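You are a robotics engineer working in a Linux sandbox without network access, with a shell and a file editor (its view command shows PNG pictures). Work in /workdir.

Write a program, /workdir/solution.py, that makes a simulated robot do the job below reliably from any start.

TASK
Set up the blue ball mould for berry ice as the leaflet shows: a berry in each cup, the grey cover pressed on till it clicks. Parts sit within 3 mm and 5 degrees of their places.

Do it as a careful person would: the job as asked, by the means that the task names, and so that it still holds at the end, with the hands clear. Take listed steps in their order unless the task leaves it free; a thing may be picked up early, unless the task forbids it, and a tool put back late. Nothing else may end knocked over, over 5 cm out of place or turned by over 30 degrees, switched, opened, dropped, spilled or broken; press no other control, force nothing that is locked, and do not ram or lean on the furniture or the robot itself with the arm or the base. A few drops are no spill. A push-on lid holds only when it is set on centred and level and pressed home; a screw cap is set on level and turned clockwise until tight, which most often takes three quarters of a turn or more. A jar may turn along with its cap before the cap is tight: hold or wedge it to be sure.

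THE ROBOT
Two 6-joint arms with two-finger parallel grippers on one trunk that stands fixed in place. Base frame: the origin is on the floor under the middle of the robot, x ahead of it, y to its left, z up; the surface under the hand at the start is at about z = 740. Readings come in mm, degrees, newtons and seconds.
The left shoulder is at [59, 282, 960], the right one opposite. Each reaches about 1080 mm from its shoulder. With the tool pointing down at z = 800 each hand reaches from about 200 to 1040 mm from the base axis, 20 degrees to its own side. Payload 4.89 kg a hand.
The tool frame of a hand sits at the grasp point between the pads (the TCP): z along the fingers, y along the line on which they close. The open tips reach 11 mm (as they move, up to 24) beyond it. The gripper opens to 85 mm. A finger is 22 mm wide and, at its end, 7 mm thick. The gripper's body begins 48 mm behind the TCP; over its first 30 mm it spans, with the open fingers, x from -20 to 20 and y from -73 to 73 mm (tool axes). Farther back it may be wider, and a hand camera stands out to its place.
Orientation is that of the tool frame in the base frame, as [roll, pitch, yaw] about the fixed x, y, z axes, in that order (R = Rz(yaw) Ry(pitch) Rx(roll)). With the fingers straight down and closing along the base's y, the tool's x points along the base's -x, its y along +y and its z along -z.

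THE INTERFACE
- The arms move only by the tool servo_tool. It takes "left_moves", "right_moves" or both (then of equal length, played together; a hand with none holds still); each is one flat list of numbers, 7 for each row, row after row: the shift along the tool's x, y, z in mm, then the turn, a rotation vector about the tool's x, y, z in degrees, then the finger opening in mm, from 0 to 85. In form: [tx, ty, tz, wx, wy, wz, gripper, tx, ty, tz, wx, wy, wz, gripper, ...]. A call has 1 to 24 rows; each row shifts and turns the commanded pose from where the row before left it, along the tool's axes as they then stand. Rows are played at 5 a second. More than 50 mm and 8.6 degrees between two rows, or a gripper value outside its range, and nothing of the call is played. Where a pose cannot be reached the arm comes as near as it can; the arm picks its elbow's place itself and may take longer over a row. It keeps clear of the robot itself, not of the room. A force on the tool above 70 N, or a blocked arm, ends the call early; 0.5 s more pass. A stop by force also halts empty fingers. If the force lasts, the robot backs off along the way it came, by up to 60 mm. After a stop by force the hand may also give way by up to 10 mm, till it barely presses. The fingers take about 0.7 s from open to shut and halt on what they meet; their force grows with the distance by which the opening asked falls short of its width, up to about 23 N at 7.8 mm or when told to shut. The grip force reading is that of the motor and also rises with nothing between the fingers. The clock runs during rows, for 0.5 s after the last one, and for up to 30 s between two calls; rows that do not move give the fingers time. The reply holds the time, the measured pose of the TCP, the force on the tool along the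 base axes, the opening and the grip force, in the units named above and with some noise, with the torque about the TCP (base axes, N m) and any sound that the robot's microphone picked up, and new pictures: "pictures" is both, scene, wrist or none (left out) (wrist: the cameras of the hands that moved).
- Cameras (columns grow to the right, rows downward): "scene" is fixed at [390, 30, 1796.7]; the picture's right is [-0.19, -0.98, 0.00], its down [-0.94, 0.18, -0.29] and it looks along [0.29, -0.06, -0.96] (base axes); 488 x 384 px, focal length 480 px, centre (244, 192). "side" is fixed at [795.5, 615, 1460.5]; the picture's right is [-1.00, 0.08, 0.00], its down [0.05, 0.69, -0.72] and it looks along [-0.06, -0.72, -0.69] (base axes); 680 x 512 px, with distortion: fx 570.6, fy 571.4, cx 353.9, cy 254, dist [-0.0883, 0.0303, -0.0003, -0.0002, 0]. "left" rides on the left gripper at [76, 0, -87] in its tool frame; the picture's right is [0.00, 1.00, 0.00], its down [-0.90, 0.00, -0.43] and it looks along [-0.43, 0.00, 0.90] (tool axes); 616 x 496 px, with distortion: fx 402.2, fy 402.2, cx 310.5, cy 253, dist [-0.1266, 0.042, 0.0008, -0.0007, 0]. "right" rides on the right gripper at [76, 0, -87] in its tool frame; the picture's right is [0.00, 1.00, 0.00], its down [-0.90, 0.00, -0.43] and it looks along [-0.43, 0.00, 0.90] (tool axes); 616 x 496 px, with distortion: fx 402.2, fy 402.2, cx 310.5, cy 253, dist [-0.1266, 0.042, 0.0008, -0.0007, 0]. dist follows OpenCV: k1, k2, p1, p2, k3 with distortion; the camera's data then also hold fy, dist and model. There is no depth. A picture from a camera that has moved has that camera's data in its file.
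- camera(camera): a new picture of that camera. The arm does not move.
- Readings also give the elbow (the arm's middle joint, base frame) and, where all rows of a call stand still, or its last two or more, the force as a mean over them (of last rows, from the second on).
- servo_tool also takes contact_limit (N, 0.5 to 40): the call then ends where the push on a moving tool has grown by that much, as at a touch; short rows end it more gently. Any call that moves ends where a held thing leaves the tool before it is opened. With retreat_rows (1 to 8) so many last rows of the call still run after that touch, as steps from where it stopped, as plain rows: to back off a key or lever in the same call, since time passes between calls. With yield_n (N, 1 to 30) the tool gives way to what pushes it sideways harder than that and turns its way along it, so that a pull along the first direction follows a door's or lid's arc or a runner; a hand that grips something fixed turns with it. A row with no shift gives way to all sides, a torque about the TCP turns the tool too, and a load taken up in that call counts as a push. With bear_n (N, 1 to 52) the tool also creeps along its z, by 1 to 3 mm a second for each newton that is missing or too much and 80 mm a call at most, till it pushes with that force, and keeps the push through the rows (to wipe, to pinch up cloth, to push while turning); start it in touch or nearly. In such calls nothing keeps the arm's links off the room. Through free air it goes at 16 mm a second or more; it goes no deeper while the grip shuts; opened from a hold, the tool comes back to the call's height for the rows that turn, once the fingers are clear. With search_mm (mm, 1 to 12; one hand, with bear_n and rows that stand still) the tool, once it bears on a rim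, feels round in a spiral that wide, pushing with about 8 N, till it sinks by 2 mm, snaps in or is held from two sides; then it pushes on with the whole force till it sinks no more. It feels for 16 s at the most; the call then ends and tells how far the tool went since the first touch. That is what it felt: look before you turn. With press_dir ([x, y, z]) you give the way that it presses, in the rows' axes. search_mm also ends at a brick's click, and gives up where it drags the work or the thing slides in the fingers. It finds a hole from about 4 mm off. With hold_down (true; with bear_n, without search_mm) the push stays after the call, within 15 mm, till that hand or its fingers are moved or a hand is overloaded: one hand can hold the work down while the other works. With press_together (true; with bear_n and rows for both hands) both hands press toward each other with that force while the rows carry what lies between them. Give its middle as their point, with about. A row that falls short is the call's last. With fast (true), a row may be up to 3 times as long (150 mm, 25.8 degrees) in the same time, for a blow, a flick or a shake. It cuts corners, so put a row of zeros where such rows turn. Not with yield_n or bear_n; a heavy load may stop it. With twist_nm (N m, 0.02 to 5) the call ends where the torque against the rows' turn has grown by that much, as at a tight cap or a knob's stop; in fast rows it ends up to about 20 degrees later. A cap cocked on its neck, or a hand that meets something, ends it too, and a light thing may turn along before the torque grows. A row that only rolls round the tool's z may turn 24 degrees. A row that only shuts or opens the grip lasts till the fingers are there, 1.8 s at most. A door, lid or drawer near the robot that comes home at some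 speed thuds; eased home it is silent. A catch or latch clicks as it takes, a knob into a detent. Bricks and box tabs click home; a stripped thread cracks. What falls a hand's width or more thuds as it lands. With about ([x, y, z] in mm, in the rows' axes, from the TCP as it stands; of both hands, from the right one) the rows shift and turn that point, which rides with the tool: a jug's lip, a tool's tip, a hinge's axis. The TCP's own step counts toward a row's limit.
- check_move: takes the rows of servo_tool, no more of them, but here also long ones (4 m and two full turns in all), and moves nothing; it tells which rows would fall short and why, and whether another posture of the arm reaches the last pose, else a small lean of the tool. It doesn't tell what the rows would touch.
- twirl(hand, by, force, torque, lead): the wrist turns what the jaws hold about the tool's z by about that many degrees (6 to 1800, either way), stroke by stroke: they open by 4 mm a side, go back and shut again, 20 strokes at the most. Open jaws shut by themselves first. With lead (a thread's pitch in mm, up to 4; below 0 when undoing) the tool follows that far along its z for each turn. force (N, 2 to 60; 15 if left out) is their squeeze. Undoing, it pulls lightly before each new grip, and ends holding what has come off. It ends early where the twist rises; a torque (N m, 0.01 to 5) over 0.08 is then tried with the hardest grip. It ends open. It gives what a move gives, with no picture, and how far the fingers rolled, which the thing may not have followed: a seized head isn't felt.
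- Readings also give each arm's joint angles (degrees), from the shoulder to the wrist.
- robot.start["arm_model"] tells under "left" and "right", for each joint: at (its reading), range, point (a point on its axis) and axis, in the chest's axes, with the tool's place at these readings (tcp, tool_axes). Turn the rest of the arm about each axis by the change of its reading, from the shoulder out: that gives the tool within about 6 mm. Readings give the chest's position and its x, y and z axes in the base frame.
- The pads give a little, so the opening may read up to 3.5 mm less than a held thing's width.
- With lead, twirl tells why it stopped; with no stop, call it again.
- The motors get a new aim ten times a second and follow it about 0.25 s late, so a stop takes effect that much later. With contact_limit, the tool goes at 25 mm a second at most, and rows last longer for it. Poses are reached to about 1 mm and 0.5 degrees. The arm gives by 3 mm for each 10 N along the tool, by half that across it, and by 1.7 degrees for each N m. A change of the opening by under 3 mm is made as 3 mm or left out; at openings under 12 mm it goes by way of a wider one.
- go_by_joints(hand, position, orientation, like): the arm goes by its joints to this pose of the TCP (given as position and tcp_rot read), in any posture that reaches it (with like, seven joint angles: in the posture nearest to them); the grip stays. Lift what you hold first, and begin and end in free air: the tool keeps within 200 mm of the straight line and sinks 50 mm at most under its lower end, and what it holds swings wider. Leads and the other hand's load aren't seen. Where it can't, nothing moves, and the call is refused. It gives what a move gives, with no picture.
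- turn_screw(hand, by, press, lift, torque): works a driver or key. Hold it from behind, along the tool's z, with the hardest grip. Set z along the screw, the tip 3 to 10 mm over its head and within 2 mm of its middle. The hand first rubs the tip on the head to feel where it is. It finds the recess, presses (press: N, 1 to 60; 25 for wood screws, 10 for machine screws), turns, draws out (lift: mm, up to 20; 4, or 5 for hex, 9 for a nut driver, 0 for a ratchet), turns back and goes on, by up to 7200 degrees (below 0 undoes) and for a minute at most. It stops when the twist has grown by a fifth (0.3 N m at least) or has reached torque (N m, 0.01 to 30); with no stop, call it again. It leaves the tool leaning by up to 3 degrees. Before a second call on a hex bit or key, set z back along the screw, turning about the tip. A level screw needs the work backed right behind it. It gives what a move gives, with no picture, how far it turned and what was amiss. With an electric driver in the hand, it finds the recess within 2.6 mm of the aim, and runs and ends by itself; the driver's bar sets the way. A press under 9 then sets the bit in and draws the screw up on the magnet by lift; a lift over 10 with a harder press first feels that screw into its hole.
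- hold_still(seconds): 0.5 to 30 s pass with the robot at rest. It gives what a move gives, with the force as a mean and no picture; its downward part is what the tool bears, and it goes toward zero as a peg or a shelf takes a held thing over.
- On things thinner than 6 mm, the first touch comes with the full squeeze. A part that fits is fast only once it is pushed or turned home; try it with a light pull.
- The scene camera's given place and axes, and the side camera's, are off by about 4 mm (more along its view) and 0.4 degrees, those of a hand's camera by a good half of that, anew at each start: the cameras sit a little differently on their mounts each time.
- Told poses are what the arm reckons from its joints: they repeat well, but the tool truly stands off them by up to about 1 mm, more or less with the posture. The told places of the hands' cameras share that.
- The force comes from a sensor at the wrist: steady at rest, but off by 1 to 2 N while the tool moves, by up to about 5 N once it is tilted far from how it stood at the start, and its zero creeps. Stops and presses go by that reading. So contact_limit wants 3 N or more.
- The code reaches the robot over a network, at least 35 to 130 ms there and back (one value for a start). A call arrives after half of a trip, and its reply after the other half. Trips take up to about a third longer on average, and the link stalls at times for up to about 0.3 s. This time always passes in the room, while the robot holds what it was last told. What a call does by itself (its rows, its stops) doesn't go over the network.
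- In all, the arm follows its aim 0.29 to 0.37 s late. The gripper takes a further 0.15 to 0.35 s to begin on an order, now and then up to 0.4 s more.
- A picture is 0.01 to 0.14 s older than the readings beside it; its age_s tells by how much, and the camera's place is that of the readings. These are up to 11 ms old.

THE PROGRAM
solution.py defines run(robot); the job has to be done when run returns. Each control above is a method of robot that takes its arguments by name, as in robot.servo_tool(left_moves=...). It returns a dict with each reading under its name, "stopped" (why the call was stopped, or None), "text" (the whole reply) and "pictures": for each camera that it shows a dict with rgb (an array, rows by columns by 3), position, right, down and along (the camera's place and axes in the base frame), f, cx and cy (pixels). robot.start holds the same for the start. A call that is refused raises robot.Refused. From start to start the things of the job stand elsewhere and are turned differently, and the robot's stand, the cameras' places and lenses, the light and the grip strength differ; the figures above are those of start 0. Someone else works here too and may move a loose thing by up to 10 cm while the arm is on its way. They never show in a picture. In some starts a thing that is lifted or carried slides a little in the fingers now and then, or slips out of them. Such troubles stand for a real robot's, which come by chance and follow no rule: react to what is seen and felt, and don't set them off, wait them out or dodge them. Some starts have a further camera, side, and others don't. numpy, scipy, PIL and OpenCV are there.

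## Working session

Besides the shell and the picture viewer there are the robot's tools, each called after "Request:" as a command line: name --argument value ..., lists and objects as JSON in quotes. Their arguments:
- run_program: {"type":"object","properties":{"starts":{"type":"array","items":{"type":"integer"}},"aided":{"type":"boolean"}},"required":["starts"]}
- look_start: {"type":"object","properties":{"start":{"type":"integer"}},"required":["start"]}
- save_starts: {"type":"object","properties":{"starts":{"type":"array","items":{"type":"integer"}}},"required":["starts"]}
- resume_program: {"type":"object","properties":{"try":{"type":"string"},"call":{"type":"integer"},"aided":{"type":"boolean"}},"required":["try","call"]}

Start 0 reads:
t: 0.0
left_position: [671.5, 280.5, 1039.2]
left_tcp_rot: [-180.0, 0.0, 180.0]
left_ft_force: [0.0, 0.0, 0.0]
left_ft_torque: [0.0, 0.0, 0.0]
left_grip_width: 85.2
left_gripper_force: 0.1
left_joint angles: [0.5, 17.8, 0.0, 84.5, 102.3, 90.0, 0.5]
left_elbow: [190.0, 412.0, 1365.0]
right_position: [569.6, -212.9, 1019.4]
right_tcp_rot: [180.0, 0.0, 180.0]
right_ft_force: [0.0, 0.0, 0.0]
right_ft_torque: [0.0, 0.0, 0.0]
right_grip_width: 85.2
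right_gripper_force: 0.0
right_joint angles: [8.0, 8.1, 0.0, 99.6, 107.8, 90.0, 8.0]
right_elbow: [119.0, -405.0, 1381.0]
chest position: [-0.0, -0.1, 960.0]
chest axes: [[1.0, 0.0, 0.0], [0.0, 1.0, 0.0], [0.0, 0.0, 1.0]]
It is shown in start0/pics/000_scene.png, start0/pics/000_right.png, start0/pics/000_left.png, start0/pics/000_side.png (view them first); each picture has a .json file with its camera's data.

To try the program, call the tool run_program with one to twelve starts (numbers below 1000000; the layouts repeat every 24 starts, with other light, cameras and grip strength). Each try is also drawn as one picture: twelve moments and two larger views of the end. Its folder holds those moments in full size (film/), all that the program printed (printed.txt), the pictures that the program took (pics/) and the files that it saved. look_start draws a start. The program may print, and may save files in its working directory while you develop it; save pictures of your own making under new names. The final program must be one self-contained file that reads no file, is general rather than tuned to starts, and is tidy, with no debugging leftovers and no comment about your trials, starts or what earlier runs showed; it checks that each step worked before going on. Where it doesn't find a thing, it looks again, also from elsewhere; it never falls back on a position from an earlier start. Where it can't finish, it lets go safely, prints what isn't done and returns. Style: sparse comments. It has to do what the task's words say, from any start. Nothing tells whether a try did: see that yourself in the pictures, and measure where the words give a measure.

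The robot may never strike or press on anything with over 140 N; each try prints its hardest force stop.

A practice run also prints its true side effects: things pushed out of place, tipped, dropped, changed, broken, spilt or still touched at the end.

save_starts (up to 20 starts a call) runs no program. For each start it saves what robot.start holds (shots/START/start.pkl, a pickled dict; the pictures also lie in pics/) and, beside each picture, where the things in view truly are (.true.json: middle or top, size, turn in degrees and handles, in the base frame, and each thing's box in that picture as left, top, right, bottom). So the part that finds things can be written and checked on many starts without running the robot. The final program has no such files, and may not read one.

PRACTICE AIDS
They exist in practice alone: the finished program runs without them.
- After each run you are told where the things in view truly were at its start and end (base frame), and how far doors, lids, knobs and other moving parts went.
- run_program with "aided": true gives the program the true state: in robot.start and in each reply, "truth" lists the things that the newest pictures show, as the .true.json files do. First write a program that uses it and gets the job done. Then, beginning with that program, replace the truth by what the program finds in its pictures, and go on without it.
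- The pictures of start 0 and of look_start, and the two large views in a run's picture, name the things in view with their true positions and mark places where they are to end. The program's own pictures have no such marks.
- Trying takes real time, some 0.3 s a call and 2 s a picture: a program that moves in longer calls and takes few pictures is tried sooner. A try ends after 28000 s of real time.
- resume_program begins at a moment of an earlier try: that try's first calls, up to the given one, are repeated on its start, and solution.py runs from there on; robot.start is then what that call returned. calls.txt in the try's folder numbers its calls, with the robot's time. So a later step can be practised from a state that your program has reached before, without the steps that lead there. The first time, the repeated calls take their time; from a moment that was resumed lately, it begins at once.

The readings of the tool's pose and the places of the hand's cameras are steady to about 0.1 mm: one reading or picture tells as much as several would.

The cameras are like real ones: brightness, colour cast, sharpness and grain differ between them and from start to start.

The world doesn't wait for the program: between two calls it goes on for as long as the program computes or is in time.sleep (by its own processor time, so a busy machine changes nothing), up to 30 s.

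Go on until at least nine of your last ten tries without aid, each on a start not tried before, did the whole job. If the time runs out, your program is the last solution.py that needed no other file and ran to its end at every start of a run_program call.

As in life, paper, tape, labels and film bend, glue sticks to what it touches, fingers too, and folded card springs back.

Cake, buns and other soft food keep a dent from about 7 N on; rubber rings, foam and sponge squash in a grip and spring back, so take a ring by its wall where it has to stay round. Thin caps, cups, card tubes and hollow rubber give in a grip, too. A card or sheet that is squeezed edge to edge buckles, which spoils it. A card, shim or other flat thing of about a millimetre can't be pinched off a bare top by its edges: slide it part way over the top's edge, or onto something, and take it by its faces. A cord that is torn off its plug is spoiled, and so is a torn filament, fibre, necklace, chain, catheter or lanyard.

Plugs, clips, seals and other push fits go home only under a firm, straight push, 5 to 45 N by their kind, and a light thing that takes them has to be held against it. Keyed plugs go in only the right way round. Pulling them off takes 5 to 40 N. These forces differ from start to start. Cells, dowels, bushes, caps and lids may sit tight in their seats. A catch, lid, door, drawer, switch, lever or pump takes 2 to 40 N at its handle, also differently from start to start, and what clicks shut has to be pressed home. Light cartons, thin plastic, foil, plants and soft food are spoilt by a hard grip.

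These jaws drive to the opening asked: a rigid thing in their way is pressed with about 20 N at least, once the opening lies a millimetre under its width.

```bash
cd /workdir; ls -laR . | head -50; cat start0/pics/*.json
```

```text
.:
total 16
drwxr-xr-x  4 agent agent 4096 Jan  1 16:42 .
drwxr-xr-x 22 root  root  4096 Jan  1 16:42 ..
drwxr-xr-x  2 agent agent 4096 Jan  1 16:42 pics
drwxr-xr-x  3 agent agent 4096 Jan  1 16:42 start0

./pics:
total 8
drwxr-xr-x 2 agent agent 4096 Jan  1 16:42 .
drwxr-xr-x 4 agent agent 4096 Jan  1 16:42 ..

./start0:
total 12
drwxr-xr-x 3 agent agent 4096 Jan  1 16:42 .
drwxr-xr-x 4 agent agent 4096 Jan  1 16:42 ..
drwxr-xr-x 2 agent agent 4096 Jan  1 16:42 pics

./start0/pics:
total 1508
drwxr-xr-x 2 agent agent   4096 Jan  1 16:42 .
drwxr-xr-x 3 agent agent   4096 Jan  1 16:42 ..
-rw-r--r-- 1 agent agent    271 Jan  1  1970 000_left.json
-rw-r--r-- 1 agent agent 340396 Jan  1  1970 000_left.png
-rw-r--r-- 1 agent agent    272 Jan  1  1970 000_right.json
-rw-r--r-- 1 agent agent 402419 Jan  1  1970 000_right.png
-rw-r--r-- 1 agent agent    196 Jan  1  1970 000_scene.json
-rw-r--r-- 1 agent agent 278682 Jan  1  1970 000_scene.png
-rw-r--r-- 1 agent agent    276 Jan  1  1970 000_side.json
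-rw-r--r-- 1 agent agent 483833 Jan  1  1970 000_side.png
{"position": [595.9, 280.6, 1125.0], "right": [0.0002, 1.0, 0.0017], "down": [0.9023, -0.0009, 0.4311], "along": [0.4311, 0.0015, -0.9023], "f": 402.2, "cx": 310.5, "cy": 253.0, "fy": 402.2, "dist": [-0.1266, 0.042, 0.0008, -0.0007, 0], "model": "radial", "age_s": 0.033}{"position": [493.3, -212.2, 1106.0], "right": [-0.0005, 1.0, 0.0022], "down": [0.9022, -0.0005, 0.4312], "along": [0.4312, 0.0022, -0.9022], "f": 402.2, "cx": 310.5, "cy": 253.0, "fy": 402.2, "dist": [-0.1266, 0.042, 0.0008, -0.0007, 0], "model": "radial", "age_s": 0.02}{"position": [390.0, 30.0, 1796.7], "right": [-0.1881, -0.9822, 0.0], "down": [-0.9387, 0.1798, -0.2942], "along": [0.2889, -0.0553, -0.9557], "f": 480.5, "cx": 244.0, "cy": 192.0, "age_s": 0.018}{"position": [795.5, 615.0, 1460.5], "right": [-0.9969, 0.0782, 0.0], "down": [0.0542, 0.6905, -0.7213], "along": [-0.0564, -0.7191, -0.6926], "f": 570.6, "cx": 353.9, "cy": 254.0, "fy": 571.4, "dist": [-0.0883, 0.0303, -0.0003, -0.0002, 0], "model": "radial", "age_s": 0.043}
```

View /workdir/start0/pics/000_scene.png

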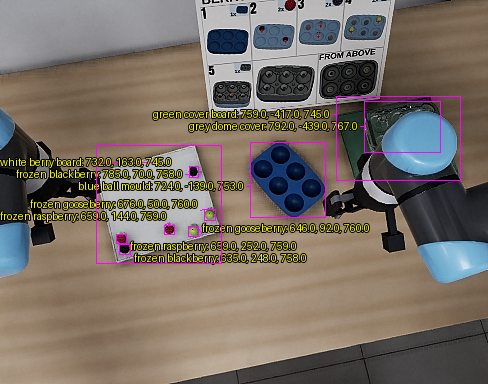

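View /workdir/start0/pics/000_right.png

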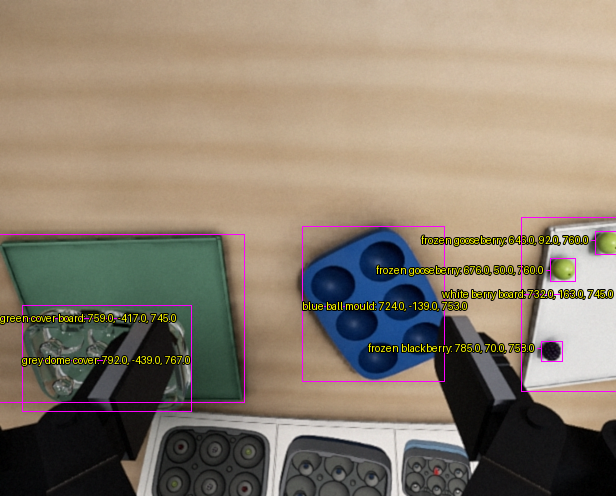

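View /workdir/start0/pics/000_left.png

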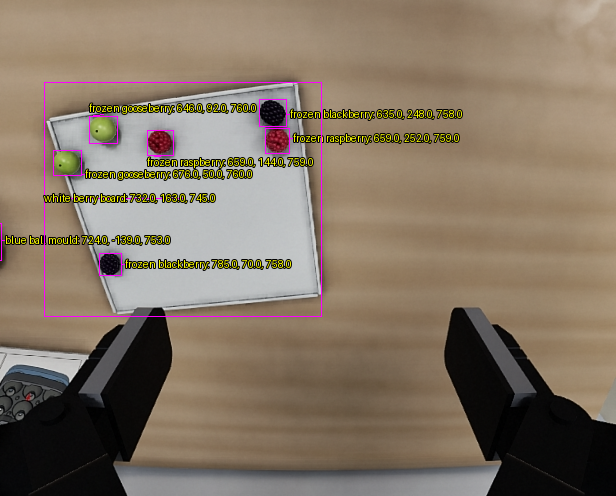

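View /workdir/start0/pics/000_side.png

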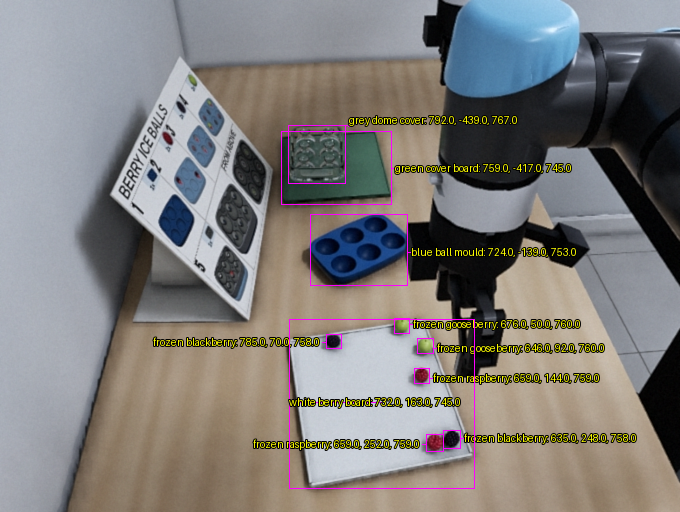

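Request:
save_starts --starts '[0,1,2,3,4,5,6,7,8,9,10,11]'

```text
shots/0: start.pkl, pics/000_scene.true.json, pics/000_right.true.json, pics/000_left.true.json, pics/000_side.true.json
shots/1: start.pkl, pics/000_scene.true.json, pics/000_right.true.json, pics/000_left.true.json, pics/000_side.true.json
shots/2: start.pkl, pics/000_scene.true.json, pics/000_right.true.json, pics/000_left.true.json, pics/000_side.true.json
shots/3: start.pkl, pics/000_scene.true.json, pics/000_right.true.json, pics/000_left.true.json, pics/000_side.true.json
shots/4: start.pkl, pics/000_scene.true.json, pics/000_right.true.json, pics/000_left.true.json, pics/000_side.true.json
shots/5: start.pkl, pics/000_scene.true.json, pics/000_right.true.json, pics/000_left.true.json, pics/000_side.true.json
shots/6: start.pkl, pics/000_scene.true.json, pics/000_right.true.json, pics/000_left.true.json, pics/000_side.true.json
shots/7: start.pkl, pics/000_scene.true.json, pics/000_right.true.json, pics/000_left.true.json, pics/000_side.true.json
shots/8: start.pkl, pics/000_scene.true.json, pics/000_right.true.json, pics/000_left.true.json, pics/000_side.true.json
shots/9: start.pkl, pics/000_scene.true.json, pics/000_right.true.json, pics/000_left.true.json, pics/000_side.true.json
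shots/10: start.pkl, pics/000_scene.true.json, pics/000_right.true.json, pics/000_left.true.json, pics/000_side.true.json
shots/11: start.pkl, pics/000_scene.true.json, pics/000_right.true.json, pics/000_left.true.json, pics/000_side.true.json
```

```bash
cd /workdir; ls -R shots | head -40; nproc; free -g; python3 -c "import cv2, scipy, numpy; print(cv2.__version__, scipy.__version__, numpy.__version__)"; python3 --version; pip list 2>/dev/null
```

```text
shots:
0
1
10
11
2
3
4
5
6
7
8
9

shots/0:
pics
start.pkl

shots/0/pics:
000_left.json
000_left.png
000_left.true.json
000_right.json
000_right.png
000_right.true.json
000_scene.json
000_scene.png
000_scene.true.json
000_side.json
000_side.png
000_side.true.json

shots/1:
pics
start.pkl

shots/1/pics:
000_left.json
000_left.png
000_left.true.json
2
               total        used        free      shared  buff/cache   available
Mem:               3           0           3           0           0           3
Swap:              0           0           0
4.12.0 1.16.1 2.3.5
Python 3.13.15
```

Request:
save_starts --starts '[12,13,14,15,16,17,18,19,20,21,22,23]'

```text
shots/12: start.pkl, pics/000_scene.true.json, pics/000_right.true.json, pics/000_left.true.json, pics/000_side.true.json
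shots/13: start.pkl, pics/000_scene.true.json, pics/000_right.true.json, pics/000_left.true.json, pics/000_side.true.json
shots/14: start.pkl, pics/000_scene.true.json, pics/000_right.true.json, pics/000_left.true.json, pics/000_side.true.json
shots/15: start.pkl, pics/000_scene.true.json, pics/000_right.true.json, pics/000_left.true.json, pics/000_side.true.json
shots/16: start.pkl, pics/000_scene.true.json, pics/000_right.true.json, pics/000_left.true.json, pics/000_side.true.json
shots/17: start.pkl, pics/000_scene.true.json, pics/000_right.true.json, pics/000_left.true.json, pics/000_side.true.json
shots/18: start.pkl, pics/000_scene.true.json, pics/000_right.true.json, pics/000_left.true.json, pics/000_side.true.json
shots/19: start.pkl, pics/000_scene.true.json, pics/000_right.true.json, pics/000_left.true.json, pics/000_side.true.json
shots/20: start.pkl, pics/000_scene.true.json, pics/000_right.true.json, pics/000_left.true.json, pics/000_side.true.json
shots/21: start.pkl, pics/000_scene.true.json, pics/000_right.true.json, pics/000_left.true.json, pics/000_side.true.json
shots/22: start.pkl, pics/000_scene.true.json, pics/000_right.true.json, pics/000_left.true.json, pics/000_side.true.json
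shots/23: start.pkl, pics/000_scene.true.json, pics/000_right.true.json, pics/000_left.true.json, pics/000_side.true.json
```

```bash
cd /workdir; cat shots/0/pics/000_scene.true.json; echo; cat shots/0/pics/000_side.true.json; echo; python3 -c "
import pickle
s=pickle.load(open('shots/0/start.pkl','rb'))
for k,v in s.items():
    if k=='pictures':
        for c,p in v.items(): print(c,{a:(b if a!='rgb' else b.shape) for a,b in p.items()})
    else: print(k,':',v)
"
```

```text
{"time_s": 0.0, "things": [{"name": "blue ball mould", "centre": [724.0, -139.0, 753.0], "size": [169.0, 118.0, 25.0], "yaw": -151.0, "tilt": 0, "foot_top_z": [740.0, 765.0], "box": [250, 142, 325, 217]}, {"name": "frozen raspberry", "centre": [659.0, 252.0, 759.0], "size": [22.0, 21.0, 22.0], "yaw": -173.0, "tilt": 0, "foot_top_z": [748.0, 770.0], "box": [116, 234, 126, 243]}, {"name": "frozen raspberry", "centre": [659.0, 144.0, 759.0], "size": [22.0, 21.0, 22.0], "yaw": 157.0, "tilt": 0, "foot_top_z": [748.0, 770.0], "box": [164, 225, 174, 234]}, {"name": "frozen blackberry", "centre": [635.0, 248.0, 758.0], "size": [21.0, 20.0, 24.0], "yaw": 168.0, "tilt": 83, "foot_top_z": [744.0, 773.0], "box": [119, 244, 130, 254]}, {"name": "frozen blackberry", "centre": [785.0, 70.0, 758.0], "size": [21.0, 20.0, 24.0], "yaw": -116.0, "tilt": 99, "foot_top_z": [743.0, 773.0], "box": [189, 166, 198, 177]}, {"name": "frozen gooseberry", "centre": [676.0, 50.0, 760.0], "size": [23.0, 22.0, 24.0], "yaw": 79.0, "tilt": 0, "foot_top_z": [748.0, 772.0], "box": [204, 209, 215, 220]}, {"name": "frozen gooseberry", "centre": [646.0, 92.0, 760.0], "size": [23.0, 22.0, 24.0], "yaw": 77.0, "tilt": 0, "foot_top_z": [748.0, 772.0], "box": [188, 226, 198, 236]}, {"name": "grey dome cover", "centre": [792.0, -439.0, 767.0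], "size": [174.0, 122.0, 39.0], "yaw": 88.0, "tilt": 0, "foot_top_z": [748.0, 787.0], "box": [364, 101, 440, 152]}, {"name": "white berry board", "centre": [732.0, 163.0, 745.0], "size": [240.0, 220.0, 11.0], "yaw": -84.0, "tilt": 0, "foot_top_z": [740.0, 751.0], "box": [96, 145, 221, 263]}, {"name": "green cover board", "centre": [759.0, -417.0, 745.0], "size": [240.0, 220.0, 11.0], "yaw": -89.0, "tilt": 0, "foot_top_z": [740.0, 751.0], "box": [336, 96, 460, 180]}]}
{"time_s": 0.0, "things": [{"name": "blue ball mould", "centre": [724.0, -139.0, 753.0], "size": [169.0, 118.0, 25.0], "yaw": -151.0, "tilt": 0, "foot_top_z": [740.0, 765.0], "box": [310, 214, 407, 285]}, {"name": "frozen raspberry", "centre": [659.0, 252.0, 759.0], "size": [22.0, 21.0, 22.0], "yaw": -173.0, "tilt": 0, "foot_top_z": [748.0, 770.0], "box": [426, 434, 443, 451]}, {"name": "frozen raspberry", "centre": [659.0, 144.0, 759.0], "size": [22.0, 21.0, 22.0], "yaw": 157.0, "tilt": 0, "foot_top_z": [748.0, 770.0], "box": [414, 368, 429, 383]}, {"name": "frozen blackberry", "centre": [635.0, 248.0, 758.0], "size": [21.0, 20.0, 24.0], "yaw": 168.0, "tilt": 83, "foot_top_z": [744.0, 773.0], "box": [443, 430, 460, 448]}, {"name": "frozen blackberry", "centre": [785.0, 70.0, 758.0], "size": [21.0, 20.0, 24.0], "yaw": -116.0, "tilt": 99, "foot_top_z": [743.0, 773.0], "box": [326, 334, 341, 348]}, {"name": "frozen gooseberry", "centre": [676.0, 50.0, 760.0], "size": [23.0, 22.0, 24.0], "yaw": 79.0, "tilt": 0, "foot_top_z": [748.0, 772.0], "box": [394, 318, 409, 333]}, {"name": "frozen gooseberry", "centre": [646.0, 92.0, 760.0], "size": [23.0, 22.0, 24.0], "yaw": 77.0, "tilt": 0, "foot_top_z": [748.0, 772.0], "box": [417, 338, 433, 353]}, {"name": "grey dome cover", "centre": [792.0, -439.0, 767.0], "size":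 [174.0, 122.0, 39.0], "yaw": 88.0, "tilt": 0, "foot_top_z": [748.0, 787.0], "box": [288, 125, 345, 183]}, {"name": "white berry board", "centre": [732.0, 163.0, 745.0], "size": [240.0, 220.0, 11.0], "yaw": -84.0, "tilt": 0, "foot_top_z": [740.0, 751.0], "box": [289, 319, 474, 488]}, {"name": "green cover board", "centre": [759.0, -417.0, 745.0], "size": [240.0, 220.0, 11.0], "yaw": -89.0, "tilt": 0, "foot_top_z": [740.0, 751.0], "box": [281, 131, 391, 204]}]}
stopped : None
text : t: 0.0
left_position: [671.5, 280.5, 1039.2]
left_tcp_rot: [-180.0, 0.0, 180.0]
left_ft_force: [0.0, 0.0, 0.0]
left_ft_torque: [0.0, 0.0, 0.0]
left_grip_width: 85.2
left_gripper_force: 0.1
left_joint angles: [0.5, 17.8, 0.0, 84.5, 102.3, 90.0, 0.5]
left_elbow: [190.0, 412.0, 1365.0]
right_position: [569.6, -212.9, 1019.4]
right_tcp_rot: [180.0, 0.0, 180.0]
right_ft_force: [0.0, 0.0, 0.0]
right_ft_torque: [0.0, 0.0, 0.0]
right_grip_width: 85.2
right_gripper_force: 0.0
right_joint angles: [8.0, 8.1, 0.0, 99.6, 107.8, 90.0, 8.0]
right_elbow: [119.0, -405.0, 1381.0]
chest position: [-0.0, -0.1, 960.0]
chest axes: [[1.0, 0.0, 0.0], [0.0, 1.0, 0.0], [0.0, 0.0, 1.0]]
t : 0.0
left_position : [671.5, 280.5, 1039.2]
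left_tcp_rot : [-180.0, 0.0, 180.0]
left_ft_force : [0.0, 0.0, 0.0]
left_ft_torque : [0.0, 0.0, 0.0]
left_grip_width : 85.2
left_gripper_force : 0.1
left_joint angles : [0.5, 17.8, 0.0, 84.5, 102.3, 90.0, 0.5]
left_elbow : [190.0, 412.0, 1365.0]
right_position : [569.6, -212.9, 1019.4]
right_tcp_rot : [180.0, 0.0, 180.0]
right_ft_force : [0.0, 0.0, 0.0]
right_ft_torque : [0.0, 0.0, 0.0]
right_grip_width : 85.2
right_gripper_force : 0.0
right_joint angles : [8.0, 8.1, 0.0, 99.6, 107.8, 90.0, 8.0]
right_elbow : [119.0, -405.0, 1381.0]
chest position : [-0.0, -0.1, 960.0]
chest axes : [[1.0, 0.0, 0.0], [0.0, 1.0, 0.0], [0.0, 0.0, 1.0]]
scene {'position': array([ 390. ,   30. , 1796.7]), 'right': array([-0.1881, -0.9822,  0.    ]), 'down': array([-0.9387,  0.1798, -0.2942]), 'along': array([ 0.2889, -0.0553, -0.9557]), 'f': 480.5, 'cx': 244.0, 'cy': 192.0, 'age_s': 0.018, 'rgb': (384, 488, 3)}
right {'position': array([ 493.3, -212.2, 1106. ]), 'right': array([-5.0e-04,  1.0e+00,  2.2e-03]), 'down': array([ 9.022e-01, -5.000e-04,  4.312e-01]), 'along': array([ 0.4312,  0.0022, -0.9022]), 'f': 402.2, 'cx': 310.5, 'cy': 253.0, 'fy': 402.2, 'dist': array([-0.1266,  0.042 ,  0.0008, -0.0007,  0.    ]), 'model': 'radial', 'age_s': 0.02, 'rgb': (496, 616, 3)}
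left {'position': array([ 595.9,  280.6, 1125. ]), 'right': array([2.0e-04, 1.0e+00, 1.7e-03]), 'down': array([ 9.023e-01, -9.000e-04,  4.311e-01]), 'along': array([ 0.4311,  0.0015, -0.9023]), 'f': 402.2, 'cx': 310.5, 'cy': 253.0, 'fy': 402.2, 'dist': array([-0.1266,  0.042 ,  0.0008, -0.0007,  0.    ]), 'model': 'radial', 'age_s': 0.033, 'rgb': (496, 616, 3)}
side {'position': array([ 795.5,  615. , 1460.5]), 'right': array([-0.9969,  0.0782,  0.    ]), 'down': array([ 0.0542,  0.6905, -0.7213]), 'along': array([-0.0564, -0.7191, -0.6926]), 'f': 570.6, 'cx': 353.9, 'cy': 254.0, 'fy': 571.4, 'dist': array([-0.0883,  0.0303, -0.0003, -0.0002,  0.    ]), 'model': 'radial', 'age_s': 0.043, 'rgb': (512, 680, 3)}
arm_model : {'left': {'at': [0.52, 17.79, 0.0, 84.53, 102.33, 89.99, 0.52], 'range': [[-170.0, 170.0], [-95.0, 112.0], [0.0, 0.0], [2.0, 164.0], [-66.0, 273.0], [-170.0, 170.0], [-175.0, 175.0]], 'point': [[60.0, 420.0, 0.0], [58.7, 282.0, 0.0], [58.7, 282.0, 0.0], [189.8, 411.8, 404.7], [572.7, 408.3, 321.0], [571.6, 281.3, 321.0], [671.6, 280.4, 221.1]], 'axis': [[0.0, 0.0, -1.0], [0.0091, 1.0, 0.0], [0.0, 0.0, 0.0], [0.0091, 1.0, 0.0], [-0.0091, -1.0, 0.0], [1.0, -0.0091, 0.0002], [-0.0002, 0.0001, 1.0]], 'slides': [False, False, False, False, False, False, False], 'tcp': [671.6, 280.4, 79.0], 'tool_axes': [[-1.0, 0.0001, -0.0002], [0.0001, 1.0, -0.0001], [0.0002, -0.0001, -1.0]]}, 'right': {'at': [8.0, 8.13, 0.0, 99.61, 107.78, 89.97, 7.98], 'range': [[-170.0, 170.0], [-95.0, 112.0], [0.0, 0.0], [2.0, 164.0], [-66.0, 273.0], [-170.0, 170.0], [-175.0, 175.0]], 'point': [[60.0, -420.0, 0.0], [40.8, -283.3, 0.0], [40.8, -283.3, 0.0], [118.6, -404.7, 420.7], [488.3, -352.7, 301.3], [470.6, -226.9, 301.3], [569.7, -213.0, 201.4]], 'axis': [[0.0, 0.0, 1.0], [-0.1392,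 0.9903, 0.0], [0.0, 0.0, 0.0], [-0.1392, 0.9903, 0.0], [0.1392, -0.9903, 0.0], [-0.9903, -0.1392, -0.0007], [0.0006, 0.0006, -1.0]], 'slides': [False, False, False, False, False, False, False], 'tcp': [569.8, -212.9, 59.3], 'tool_axes': [[-1.0, -0.0004, -0.0006], [-0.0004, 1.0, 0.0006], [0.0006, 0.0006, -1.0]]}}
```

```bash
cd /workdir; mkdir -p dev v; cat > dev/sheet.py <<'E'
import pickle, numpy as np, cv2, json, glob
from PIL import Image
ims=[]
for i in range(24):
    s=pickle.load(open(f'shots/{i}/start.pkl','rb'))
    im=s['pictures']['scene']['rgb'].copy()
    cv2.putText(im,str(i),(5,25),0,0.9,(255,0,0),2)
    im=cv2.resize(im,(488,384))
    ims.append(im)
    th={}
    for f in glob.glob(f'shots/{i}/pics/*.true.json'):
        for t in json.load(open(f))['things']: th[(t['name'],tuple(t['centre']))]=t
    print('==',i,list(s['pictures']),s['left_position'],s['right_position'],s['left_tcp_rot'],s['right_tcp_rot'],s['chest position'], s['pictures']['scene']['position'], s['pictures']['scene']['rgb'].shape, s['pictures']['scene']['f'], s['pictures']['left']['rgb'].shape, s['pictures']['left']['f'])
    for k,t in sorted(th.items()):
        if 'frozen' in t['name'] and i>3: continue
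        print('   ',t['name'],t['centre'],t['size'],t['yaw'],t['tilt'],t['foot_top_z'])
for k in range(2):
    rows=[np.hstack(ims[k*12+r*4:k*12+r*4+4]) for r in range(3)]
    Image.fromarray(np.vstack(rows)).save(f'v/scenes{k}.png')
E
python3 dev/sheet.py
```

```text
== 0 ['scene', 'right', 'left', 'side'] [671.5, 280.5, 1039.2] [569.6, -212.9, 1019.4] [-180.0, 0.0, 180.0] [180.0, 0.0, 180.0] [-0.0, -0.1, 960.0] [ 390.    30.  1796.7] (384, 488, 3) 480.5 (496, 616, 3) 402.2
    blue ball mould [724.0, -139.0, 753.0] [169.0, 118.0, 25.0] -151.0 0 [740.0, 765.0]
    frozen blackberry [635.0, 248.0, 758.0] [21.0, 20.0, 24.0] 168.0 83 [744.0, 773.0]
    frozen blackberry [785.0, 70.0, 758.0] [21.0, 20.0, 24.0] -116.0 99 [743.0, 773.0]
    frozen gooseberry [646.0, 92.0, 760.0] [23.0, 22.0, 24.0] 77.0 0 [748.0, 772.0]
    frozen gooseberry [676.0, 50.0, 760.0] [23.0, 22.0, 24.0] 79.0 0 [748.0, 772.0]
    frozen raspberry [659.0, 144.0, 759.0] [22.0, 21.0, 22.0] 157.0 0 [748.0, 770.0]
    frozen raspberry [659.0, 252.0, 759.0] [22.0, 21.0, 22.0] -173.0 0 [748.0, 770.0]
    green cover board [759.0, -417.0, 745.0] [240.0, 220.0, 11.0] -89.0 0 [740.0, 751.0]
    grey dome cover [792.0, -439.0, 767.0] [174.0, 122.0, 39.0] 88.0 0 [748.0, 787.0]
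    white berry board [732.0, 163.0, 745.0] [240.0, 220.0, 11.0] -84.0 0 [740.0, 751.0]
== 1 ['scene', 'right', 'left', 'side'] [600.0, 154.2, 1053.5] [565.1, -350.2, 1069.4] [180.0, 0.0, -180.0] [-180.0, 0.0, -179.9] [-0.0, -0.2, 960.0] [ 556.9 -126.5 1803.5] (384, 488, 3) 419.5 (496, 616, 3) 402.2
    blue ball mould [852.0, -236.0, 753.0] [169.0, 118.0, 25.0] -107.0 0 [740.0, 765.0]
    frozen blackberry [733.0, 74.0, 758.0] [21.0, 20.0, 24.0] -120.0 99 [746.0, 769.0]
    frozen blackberry [818.0, 116.0, 758.0] [21.0, 20.0, 24.0] -71.0 99 [746.0, 769.0]
    frozen gooseberry [780.0, 47.0, 760.0] [23.0, 22.0, 24.0] -99.0 0 [748.0, 772.0]
    frozen gooseberry [902.0, 32.0, 760.0] [23.0, 22.0, 24.0] 34.0 0 [748.0, 772.0]
    frozen raspberry [742.0, -66.0, 759.0] [22.0, 21.0, 22.0] -76.0 0 [748.0, 770.0]
    frozen raspberry [915.0, 84.0, 759.0] [22.0, 21.0, 22.0] -47.0 0 [748.0, 770.0]
    grey dome cover [839.0, -545.0, 767.0] [174.0, 122.0, 39.0] -91.0 0 [748.0, 787.0]
    white berry board [815.0, 18.0, 745.0] [240.0, 220.0, 11.0] -95.0 0 [740.0, 751.0]
== 2 ['scene', 'right', 'left', 'side'] [587.5, 137.6, 1062.7] [671.4, -449.5, 1046.4] [180.0, 0.0, 180.0] [-180.0, 0.1, 180.0] [0.0, -0.1, 960.0] [ 346.7 -217.9 1783.4] (384, 488, 3) 519.1 (496, 616, 3) 402.2
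    blue ball mould [773.0, -262.0, 753.0] [169.0, 118.0, 25.0] -49.0 0 [740.0, 765.0]
    frozen blackberry [809.0, 14.0, 758.0] [21.0, 20.0, 24.0] 112.0 99 [746.0, 769.0]
    frozen blackberry [849.0, -130.0, 750.0] [21.0, 20.0, 24.0] -6.0 99 [738.0, 761.0]
    frozen gooseberry [737.0, -59.0, 760.0] [23.0, 22.0, 24.0] -40.0 4 [747.0, 773.0]
    frozen gooseberry [814.0, 132.0, 760.0] [23.0, 22.0, 24.0] -173.0 0 [748.0, 772.0]
    frozen raspberry [658.0, -38.0, 759.0] [22.0, 21.0, 22.0] 108.0 0 [748.0, 770.0]
    frozen raspberry [798.0, 179.0, 751.0] [22.0, 21.0, 22.0] 12.0 0 [740.0, 762.0]
    green cover board [753.0, -528.0, 745.0] [240.0, 220.0, 11.0] -105.0 0 [740.0, 751.0]
    grey dome cover [767.0, -543.0, 767.0] [174.0, 122.0, 39.0] -85.0 0 [748.0, 787.0]
    white berry board [728.0, 48.0, 745.0] [240.0, 220.0, 11.0] -90.0 0 [740.0, 751.0]
== 3 ['scene', 'right', 'left', 'side'] [684.5, 271.4, 1009.5] [623.7, -289.3, 1042.6] [180.0, 0.0, 180.0] [179.9, 0.0, 179.9] [-0.0, 0.0, 959.9] [ 549.5  117.9 1819.8] (384, 488, 3) 433.8 (496, 616, 3) 402.2
    blue ball mould [862.0, -260.0, 753.0] [169.0, 118.0, 25.0] -24.0 0 [740.0, 765.0]
    frozen blackberry [825.0, -30.0, 758.0] [21.0, 20.0, 24.0] -10.0 99 [746.0, 769.0]
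    frozen blackberry [960.0, -79.0, 750.0] [21.0, 20.0, 24.0] 25.0 99 [735.0, 765.0]
    frozen gooseberry [807.0, 120.0, 760.0] [23.0, 22.0, 24.0] 156.0 0 [748.0, 772.0]
    frozen gooseberry [891.0, 85.0, 760.0] [23.0, 22.0, 24.0] 9.0 0 [748.0, 772.0]
    frozen raspberry [764.0, 28.0, 759.0] [22.0, 21.0, 22.0] 52.0 0 [748.0, 770.0]
    frozen raspberry [979.0, 93.0, 751.0] [22.0, 21.0, 22.0] -99.0 0 [740.0, 762.0]
    grey dome cover [863.0, -576.0, 767.0] [174.0, 122.0, 39.0] 73.0 0 [748.0, 787.0]
    white berry board [818.0, 16.0, 745.0] [240.0, 220.0, 11.0] -81.0 0 [740.0, 751.0]
== 4 ['scene', 'right', 'left', 'side'] [540.6, 148.6, 1056.7] [696.8, -402.0, 1028.5] [180.0, 0.0, 180.0] [-180.0, 0.0, 180.0] [-0.0, 0.1, 960.0] [ 418.3 -411.3 1772.2] (384, 488, 3) 468.5 (496, 616, 3) 402.2
    berry ice leaflet [1072.0, -286.0, 873.0] [420.0, 193.0, 265.0] -91.0 0 [740.0, 1005.0]
    blue ball mould [842.0, -300.0, 753.0] [169.0, 118.0, 25.0] 62.0 0 [740.0, 765.0]
    green cover board [802.0, -559.0, 745.0] [240.0, 220.0, 11.0] -88.0 0 [740.0, 751.0]
    grey dome cover [806.0, -545.0, 767.0] [174.0, 122.0, 39.0] 41.0 0 [748.0, 787.0]
    white berry board [774.0, 38.0, 745.0] [240.0, 220.0, 11.0] -79.0 0 [740.0, 751.0]
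== 5 ['scene', 'right', 'left', 'side'] [544.7, 131.5, 1003.5] [601.5, -293.9, 1052.4] [180.0, -0.1, -179.9] [-180.0, 0.0, -180.0] [0.1, -0.3, 960.0] [ 375.4  103.3 2051.6] (384, 488, 3) 527.5 (496, 616, 3) 402.2
    blue ball mould [799.0, -230.0, 753.0] [169.0, 118.0, 25.0] -155.0 0 [740.0, 765.0]
    green cover board [851.0, -479.0, 745.0] [240.0, 220.0, 11.0] -101.0 0 [740.0, 751.0]
    grey dome cover [851.0, -479.0, 767.0] [174.0, 122.0, 39.0] -101.0 0 [748.0, 787.0]
    white berry board [846.0, 14.0, 745.0] [240.0, 220.0, 11.0] -92.0 0 [740.0, 751.0]
== 6 ['scene', 'right', 'left', 'side'] [508.7, 235.4, 1031.6] [558.4, -311.0, 1077.8] [-180.0, 0.0, -180.0] [-180.0, 0.0, -180.0] [-0.0, -0.2, 960.1] [ 533.3 -201.5 1823.1] (384, 488, 3) 477.5 (496, 616, 3) 402.2
    blue ball mould [726.0, -204.0, 753.0] [169.0, 118.0, 25.0] 103.0 0 [740.0, 765.0]
    green cover board [783.0, -465.0, 745.0] [240.0, 220.0, 11.0] -93.0 0 [740.0, 751.0]
    grey dome cover [765.0, -466.0, 767.0] [174.0, 122.0, 39.0] -115.0 0 [748.0, 787.0]
    white berry board [789.0, 53.0, 745.0] [240.0, 220.0, 11.0] -94.0 0 [740.0, 751.0]
== 7 ['scene', 'right', 'left', 'side'] [601.3, 316.3, 1043.5] [628.6, -187.9, 1083.8] [-180.0, 0.0, -180.0] [-180.0, 0.0, -180.0] [0.1, 0.0, 960.0] [ 554.3  169.1 1772.4] (384, 488, 3) 396.2 (496, 616, 3) 402.2
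    blue ball mould [882.0, -92.0, 753.0] [169.0, 118.0, 25.0] -164.0 0 [740.0, 765.0]
    green cover board [814.0, -349.0, 745.0] [240.0, 220.0, 11.0] -75.0 0 [740.0, 751.0]
    grey dome cover [811.0, -395.0, 767.0] [174.0, 122.0, 39.0] -162.0 0 [748.0, 787.0]
    white berry board [828.0, 209.0, 745.0] [240.0, 220.0, 11.0] -89.0 0 [740.0, 751.0]
== 8 ['scene', 'right', 'left', 'side'] [534.4, 171.1, 990.2] [527.6, -188.6, 1085.2] [180.0, 0.1, -179.9] [180.0, 0.0, 180.0] [-0.1, 0.1, 959.9] [ 532.2 -212.2 1763.7] (384, 488, 3) 486.8 (496, 616, 3) 402.2
    blue ball mould [747.0, -133.0, 753.0] [169.0, 118.0, 25.0] 160.0 0 [740.0, 765.0]
    grey dome cover [766.0, -393.0, 767.0] [174.0, 122.0, 39.0] -119.0 0 [748.0, 787.0]
    white berry board [784.0, 120.0, 745.0] [240.0, 220.0, 11.0] -86.0 0 [740.0, 751.0]
== 9 ['scene', 'right', 'left', 'side'] [548.6, 303.9, 1084.1] [619.2, -272.4, 1052.3] [-179.9, 0.1, 180.0] [-180.0, 0.0, -180.0] [0.0, -0.0, 960.1] [ 396.8  -34.5 1836.2] (384, 488, 3) 501.8 (496, 616, 3) 402.2
    blue ball mould [711.0, -108.0, 753.0] [169.0, 118.0, 25.0] 98.0 0 [740.0, 765.0]
    green cover board [760.0, -412.0, 745.0] [240.0, 220.0, 11.0] -71.0 0 [740.0, 751.0]
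    grey dome cover [764.0, -444.0, 767.0] [174.0, 122.0, 39.0] 21.0 0 [748.0, 787.0]
    white berry board [745.0, 150.0, 745.0] [240.0, 220.0, 11.0] -90.0 0 [740.0, 751.0]
== 10 ['scene', 'right', 'left', 'side'] [639.3, 349.4, 992.4] [621.2, -135.9, 1050.9] [-179.9, 0.1, 179.9] [-180.0, 0.0, 180.0] [-0.0, -0.1, 959.9] [ 759.    31.7 2158.9] (384, 488, 3) 519.7 (496, 616, 3) 402.2
    berry ice leaflet [1003.0, -148.0, 873.0] [420.0, 193.0, 265.0] -92.0 0 [740.0, 1005.0]
    blue ball mould [731.0, -71.0, 753.0] [169.0, 118.0, 25.0] -167.0 0 [740.0, 765.0]
    green cover board [708.0, -384.0, 745.0] [240.0, 220.0, 11.0] -75.0 0 [740.0, 751.0]
    grey dome cover [712.0, -329.0, 767.0] [174.0, 122.0, 39.0] -164.0 0 [748.0, 787.0]
    white berry board [765.0, 194.0, 745.0] [240.0, 220.0, 11.0] -93.0 0 [740.0, 751.0]
== 11 ['scene', 'right', 'left', 'side'] [641.8, 347.5, 1087.4] [622.4, -160.0, 1020.6] [180.0, 0.0, -180.0] [180.0, 0.0, -180.0] [0.2, 0.1, 959.9] [ 531.    32.1 1831.1] (384, 488, 3) 451.9 (496, 616, 3) 402.2
    blue ball mould [789.0, -116.0, 753.0] [169.0, 118.0, 25.0] -67.0 0 [740.0, 765.0]
    green cover board [790.0, -383.0, 745.0] [240.0, 220.0, 11.0] -71.0 0 [740.0, 751.0]
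    grey dome cover [790.0, -383.0, 767.0] [174.0, 122.0, 39.0] -71.0 0 [748.0, 787.0]
    white berry board [779.0, 154.0, 745.0] [240.0, 220.0, 11.0] -90.0 0 [740.0, 751.0]
== 12 ['scene', 'right', 'left', 'side'] [528.9, 383.9, 1040.8] [588.5, -186.4, 1011.7] [-180.0, 0.0, 180.0] [180.0, 0.0, 180.0] [0.1, 0.0, 960.1] [ 545.4  161.7 1821.8] (384, 488, 3) 385.1 (496, 616, 3) 402.2
    blue ball mould [879.0, -118.0, 753.0] [169.0, 118.0, 25.0] -14.0 0 [740.0, 765.0]
    green cover board [810.0, -366.0, 745.0] [240.0, 220.0, 11.0] -68.0 0 [740.0, 751.0]
    grey dome cover [811.0, -366.0, 767.0] [174.0, 122.0, 39.0] -68.0 0 [748.0, 787.0]
== 13 ['scene', 'right', 'left', 'side'] [629.5, 315.0, 988.2] [649.5, -274.5, 993.3] [180.0, 0.0, -180.0] [-179.9, -0.1, 180.0] [-0.0, 0.1, 960.0] [ 494.3 -224.  1833.4] (384, 488, 3) 438.1 (496, 616, 3) 402.2
    blue ball mould [857.0, -115.0, 753.0] [169.0, 118.0, 25.0] 171.0 0 [740.0, 765.0]
    green cover board [816.0, -422.0, 745.0] [240.0, 220.0, 11.0] -103.0 0 [740.0, 751.0]
    grey dome cover [816.0, -422.0, 767.0] [174.0, 122.0, 39.0] -103.0 0 [748.0, 787.0]
    white berry board [795.0, 150.0, 745.0] [240.0, 220.0, 11.0] -90.0 0 [740.0, 751.0]
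== 14 ['scene', 'right', 'left', 'side'] [546.2, 260.0, 1076.2] [541.7, -145.0, 1020.4] [180.0, 0.0, 180.0] [-180.0, 0.1, -179.9] [-0.1, -0.0, 960.0] [ 424.5  -12.6 1783.7] (384, 488, 3) 463.0 (496, 616, 3) 402.2
    blue ball mould [676.0, -149.0, 753.0] [169.0, 118.0, 25.0] -139.0 0 [740.0, 765.0]
    green cover board [756.0, -427.0, 745.0] [240.0, 220.0, 11.0] -99.0 0 [740.0, 751.0]
    grey dome cover [756.0, -427.0, 767.0] [174.0, 122.0, 39.0] -99.0 0 [748.0, 787.0]
    white berry board [736.0, 166.0, 745.0] [240.0, 220.0, 11.0] -86.0 0 [740.0, 751.0]
== 15 ['scene', 'right', 'left', 'side'] [579.8, 294.0, 988.5] [658.6, -195.5, 1055.0] [-180.0, 0.1, -179.9] [180.0, 0.0, -180.0] [0.1, -0.1, 960.2] [ 509.1   78.2 1775.7] (384, 488, 3) 469.3 (496, 616, 3) 402.2
    blue ball mould [828.0, -56.0, 753.0] [169.0, 118.0, 25.0] -172.0 0 [740.0, 765.0]
    green cover board [810.0, -314.0, 745.0] [240.0, 220.0, 11.0] -95.0 0 [740.0, 751.0]
    grey dome cover [804.0, -293.0, 767.0] [174.0, 122.0, 39.0] -113.0 0 [748.0, 787.0]
    white berry board [800.0, 185.0, 745.0] [240.0, 220.0, 11.0] -96.0 0 [740.0, 751.0]
== 16 ['scene', 'right', 'left', 'side'] [633.3, 293.3, 1027.9] [525.1, -196.3, 1076.0] [-179.9, 0.0, 179.9] [179.9, 0.0, -180.0] [-0.1, 0.2, 960.0] [ 403.5  -72.8 1816.4] (384, 488, 3) 489.8 (496, 616, 3) 402.2
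    blue ball mould [909.0, -167.0, 753.0] [169.0, 118.0, 25.0] 132.0 0 [740.0, 765.0]
    grey dome cover [852.0, -510.0, 767.0] [174.0, 122.0, 39.0] 15.0 0 [748.0, 787.0]
    white berry board [845.0, 100.0, 745.0] [240.0, 220.0, 11.0] -90.0 0 [740.0, 751.0]
== 17 ['scene', 'right', 'left', 'side'] [653.1, 311.6, 1034.6] [669.9, -272.3, 993.8] [180.0, 0.0, -179.9] [-180.0, 0.0, -180.0] [0.1, 0.2, 959.9] [ 531.9 -113.4 1890.3] (384, 488, 3) 398.1 (496, 616, 3) 402.2
    berry ice leaflet [1065.0, -220.0, 873.0] [420.0, 193.0, 265.0] -90.0 0 [740.0, 1005.0]
    blue ball mould [803.0, -213.0, 753.0] [169.0, 118.0, 25.0] -102.0 0 [740.0, 765.0]
    green cover board [819.0, -527.0, 745.0] [240.0, 220.0, 11.0] -78.0 0 [740.0, 751.0]
    grey dome cover [820.0, -527.0, 767.0] [174.0, 122.0, 39.0] -78.0 0 [748.0, 787.0]
    white berry board [759.0, 78.0, 745.0] [240.0, 220.0, 11.0] -83.0 0 [740.0, 751.0]
== 18 ['scene', 'right', 'left', 'side'] [541.9, 142.6, 1072.4] [596.6, -351.7, 1017.8] [180.0, 0.0, -180.0] [-180.0, 0.0, -179.9] [0.1, 0.0, 960.1] [ 480.9  -60.5 1805.3] (384, 488, 3) 425.7 (496, 616, 3) 402.2
    blue ball mould [743.0, -217.0, 753.0] [169.0, 118.0, 25.0] 165.0 0 [740.0, 765.0]
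    green cover board [729.0, -489.0, 745.0] [240.0, 220.0, 11.0] -63.0 0 [740.0, 751.0]
    grey dome cover [743.0, -501.0, 767.0] [174.0, 122.0, 39.0] 105.0 0 [748.0, 787.0]
    white berry board [745.0, 50.0, 745.0] [240.0, 220.0, 11.0] -90.0 0 [740.0, 751.0]
== 19 ['scene', 'right', 'left', 'side'] [689.7, 375.0, 1068.1] [640.5, -271.7, 988.9] [-180.0, 0.0, -180.0] [180.0, 0.0, 180.0] [-0.0, 0.1, 960.0] [ 777.9  -54.9 1845.6] (384, 488, 3) 367.4 (496, 616, 3) 402.2
    berry ice leaflet [1022.0, -156.0, 873.0] [420.0, 193.0, 265.0] -89.0 0 [740.0, 1005.0]
    blue ball mould [699.0, -166.0, 753.0] [169.0, 118.0, 25.0] 73.0 0 [740.0, 765.0]
    green cover board [712.0, -433.0, 745.0] [240.0, 220.0, 11.0] -108.0 0 [740.0, 751.0]
    grey dome cover [736.0, -395.0, 767.0] [174.0, 122.0, 39.0] -7.0 0 [748.0, 787.0]
    white berry board [758.0, 145.0, 745.0] [240.0, 220.0, 11.0] -85.0 0 [740.0, 751.0]
== 20 ['scene', 'right', 'left', 'side'] [533.8, 270.4, 1077.1] [687.2, -261.1, 992.0] [180.0, 0.0, 180.0] [180.0, 0.0, -179.9] [0.1, 0.1, 960.0] [ 337.5 -283.9 2130.6] (384, 488, 3) 527.5 (496, 616, 3) 402.2
    blue ball mould [839.0, -194.0, 753.0] [169.0, 118.0, 25.0] -174.0 0 [740.0, 765.0]
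    green cover board [812.0, -437.0, 745.0] [240.0, 220.0, 11.0] -100.0 0 [740.0, 751.0]
    grey dome cover [812.0, -437.0, 767.0] [174.0, 122.0, 39.0] -100.0 0 [748.0, 787.0]
== 21 ['scene', 'right', 'left', 'side'] [529.3, 185.0, 985.5] [690.2, -370.2, 988.0] [-180.0, 0.0, 180.0] [-180.0, 0.0, -179.9] [0.0, 0.1, 960.0] [ 541.6  -65.3 1825. ] (384, 488, 3) 435.9 (496, 616, 3) 402.2
    berry ice leaflet [1065.0, -170.0, 873.0] [420.0, 193.0, 265.0] -90.0 0 [740.0, 1005.0]
    blue ball mould [729.0, -180.0, 753.0] [169.0, 118.0, 25.0] 12.0 0 [740.0, 765.0]
    green cover board [836.0, -436.0, 745.0] [240.0, 220.0, 11.0] -92.0 0 [740.0, 751.0]
    grey dome cover [836.0, -436.0, 767.0] [174.0, 122.0, 39.0] -92.0 0 [748.0, 787.0]
    white berry board [802.0, 87.0, 745.0] [240.0, 220.0, 11.0] -90.0 0 [740.0, 751.0]
== 22 ['scene', 'right', 'left', 'side'] [526.1, 193.4, 1066.0] [567.0, -222.4, 1038.2] [-180.0, 0.0, -180.0] [-180.0, 0.1, 180.0] [-0.1, -0.1, 960.0] [ 606.9 -433.  1824.7] (384, 488, 3) 481.7 (496, 616, 3) 402.2
    blue ball mould [841.0, -235.0, 753.0] [169.0, 118.0, 25.0] -24.0 0 [740.0, 765.0]
    grey dome cover [858.0, -503.0, 767.0] [174.0, 122.0, 39.0] -108.0 0 [748.0, 787.0]
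== 23 ['scene', 'right', 'left', 'side'] [696.5, 383.0, 1018.0] [627.8, -200.5, 1016.5] [180.0, -0.1, -179.9] [180.0, 0.0, 179.9] [0.1, 0.0, 960.0] [ 529.2 -269.5 1860.3] (384, 488, 3) 455.2 (496, 616, 3) 402.2
    blue ball mould [846.0, -118.0, 753.0] [169.0, 118.0, 25.0] 80.0 0 [740.0, 765.0]
    green cover board [814.0, -416.0, 745.0] [240.0, 220.0, 11.0] -100.0 0 [740.0, 751.0]
    grey dome cover [829.0, -427.0, 767.0] [174.0, 122.0, 39.0] -59.0 0 [748.0, 787.0]
    white berry board [845.0, 150.0, 745.0] [240.0, 220.0, 11.0] -90.0 0 [740.0, 751.0]
```

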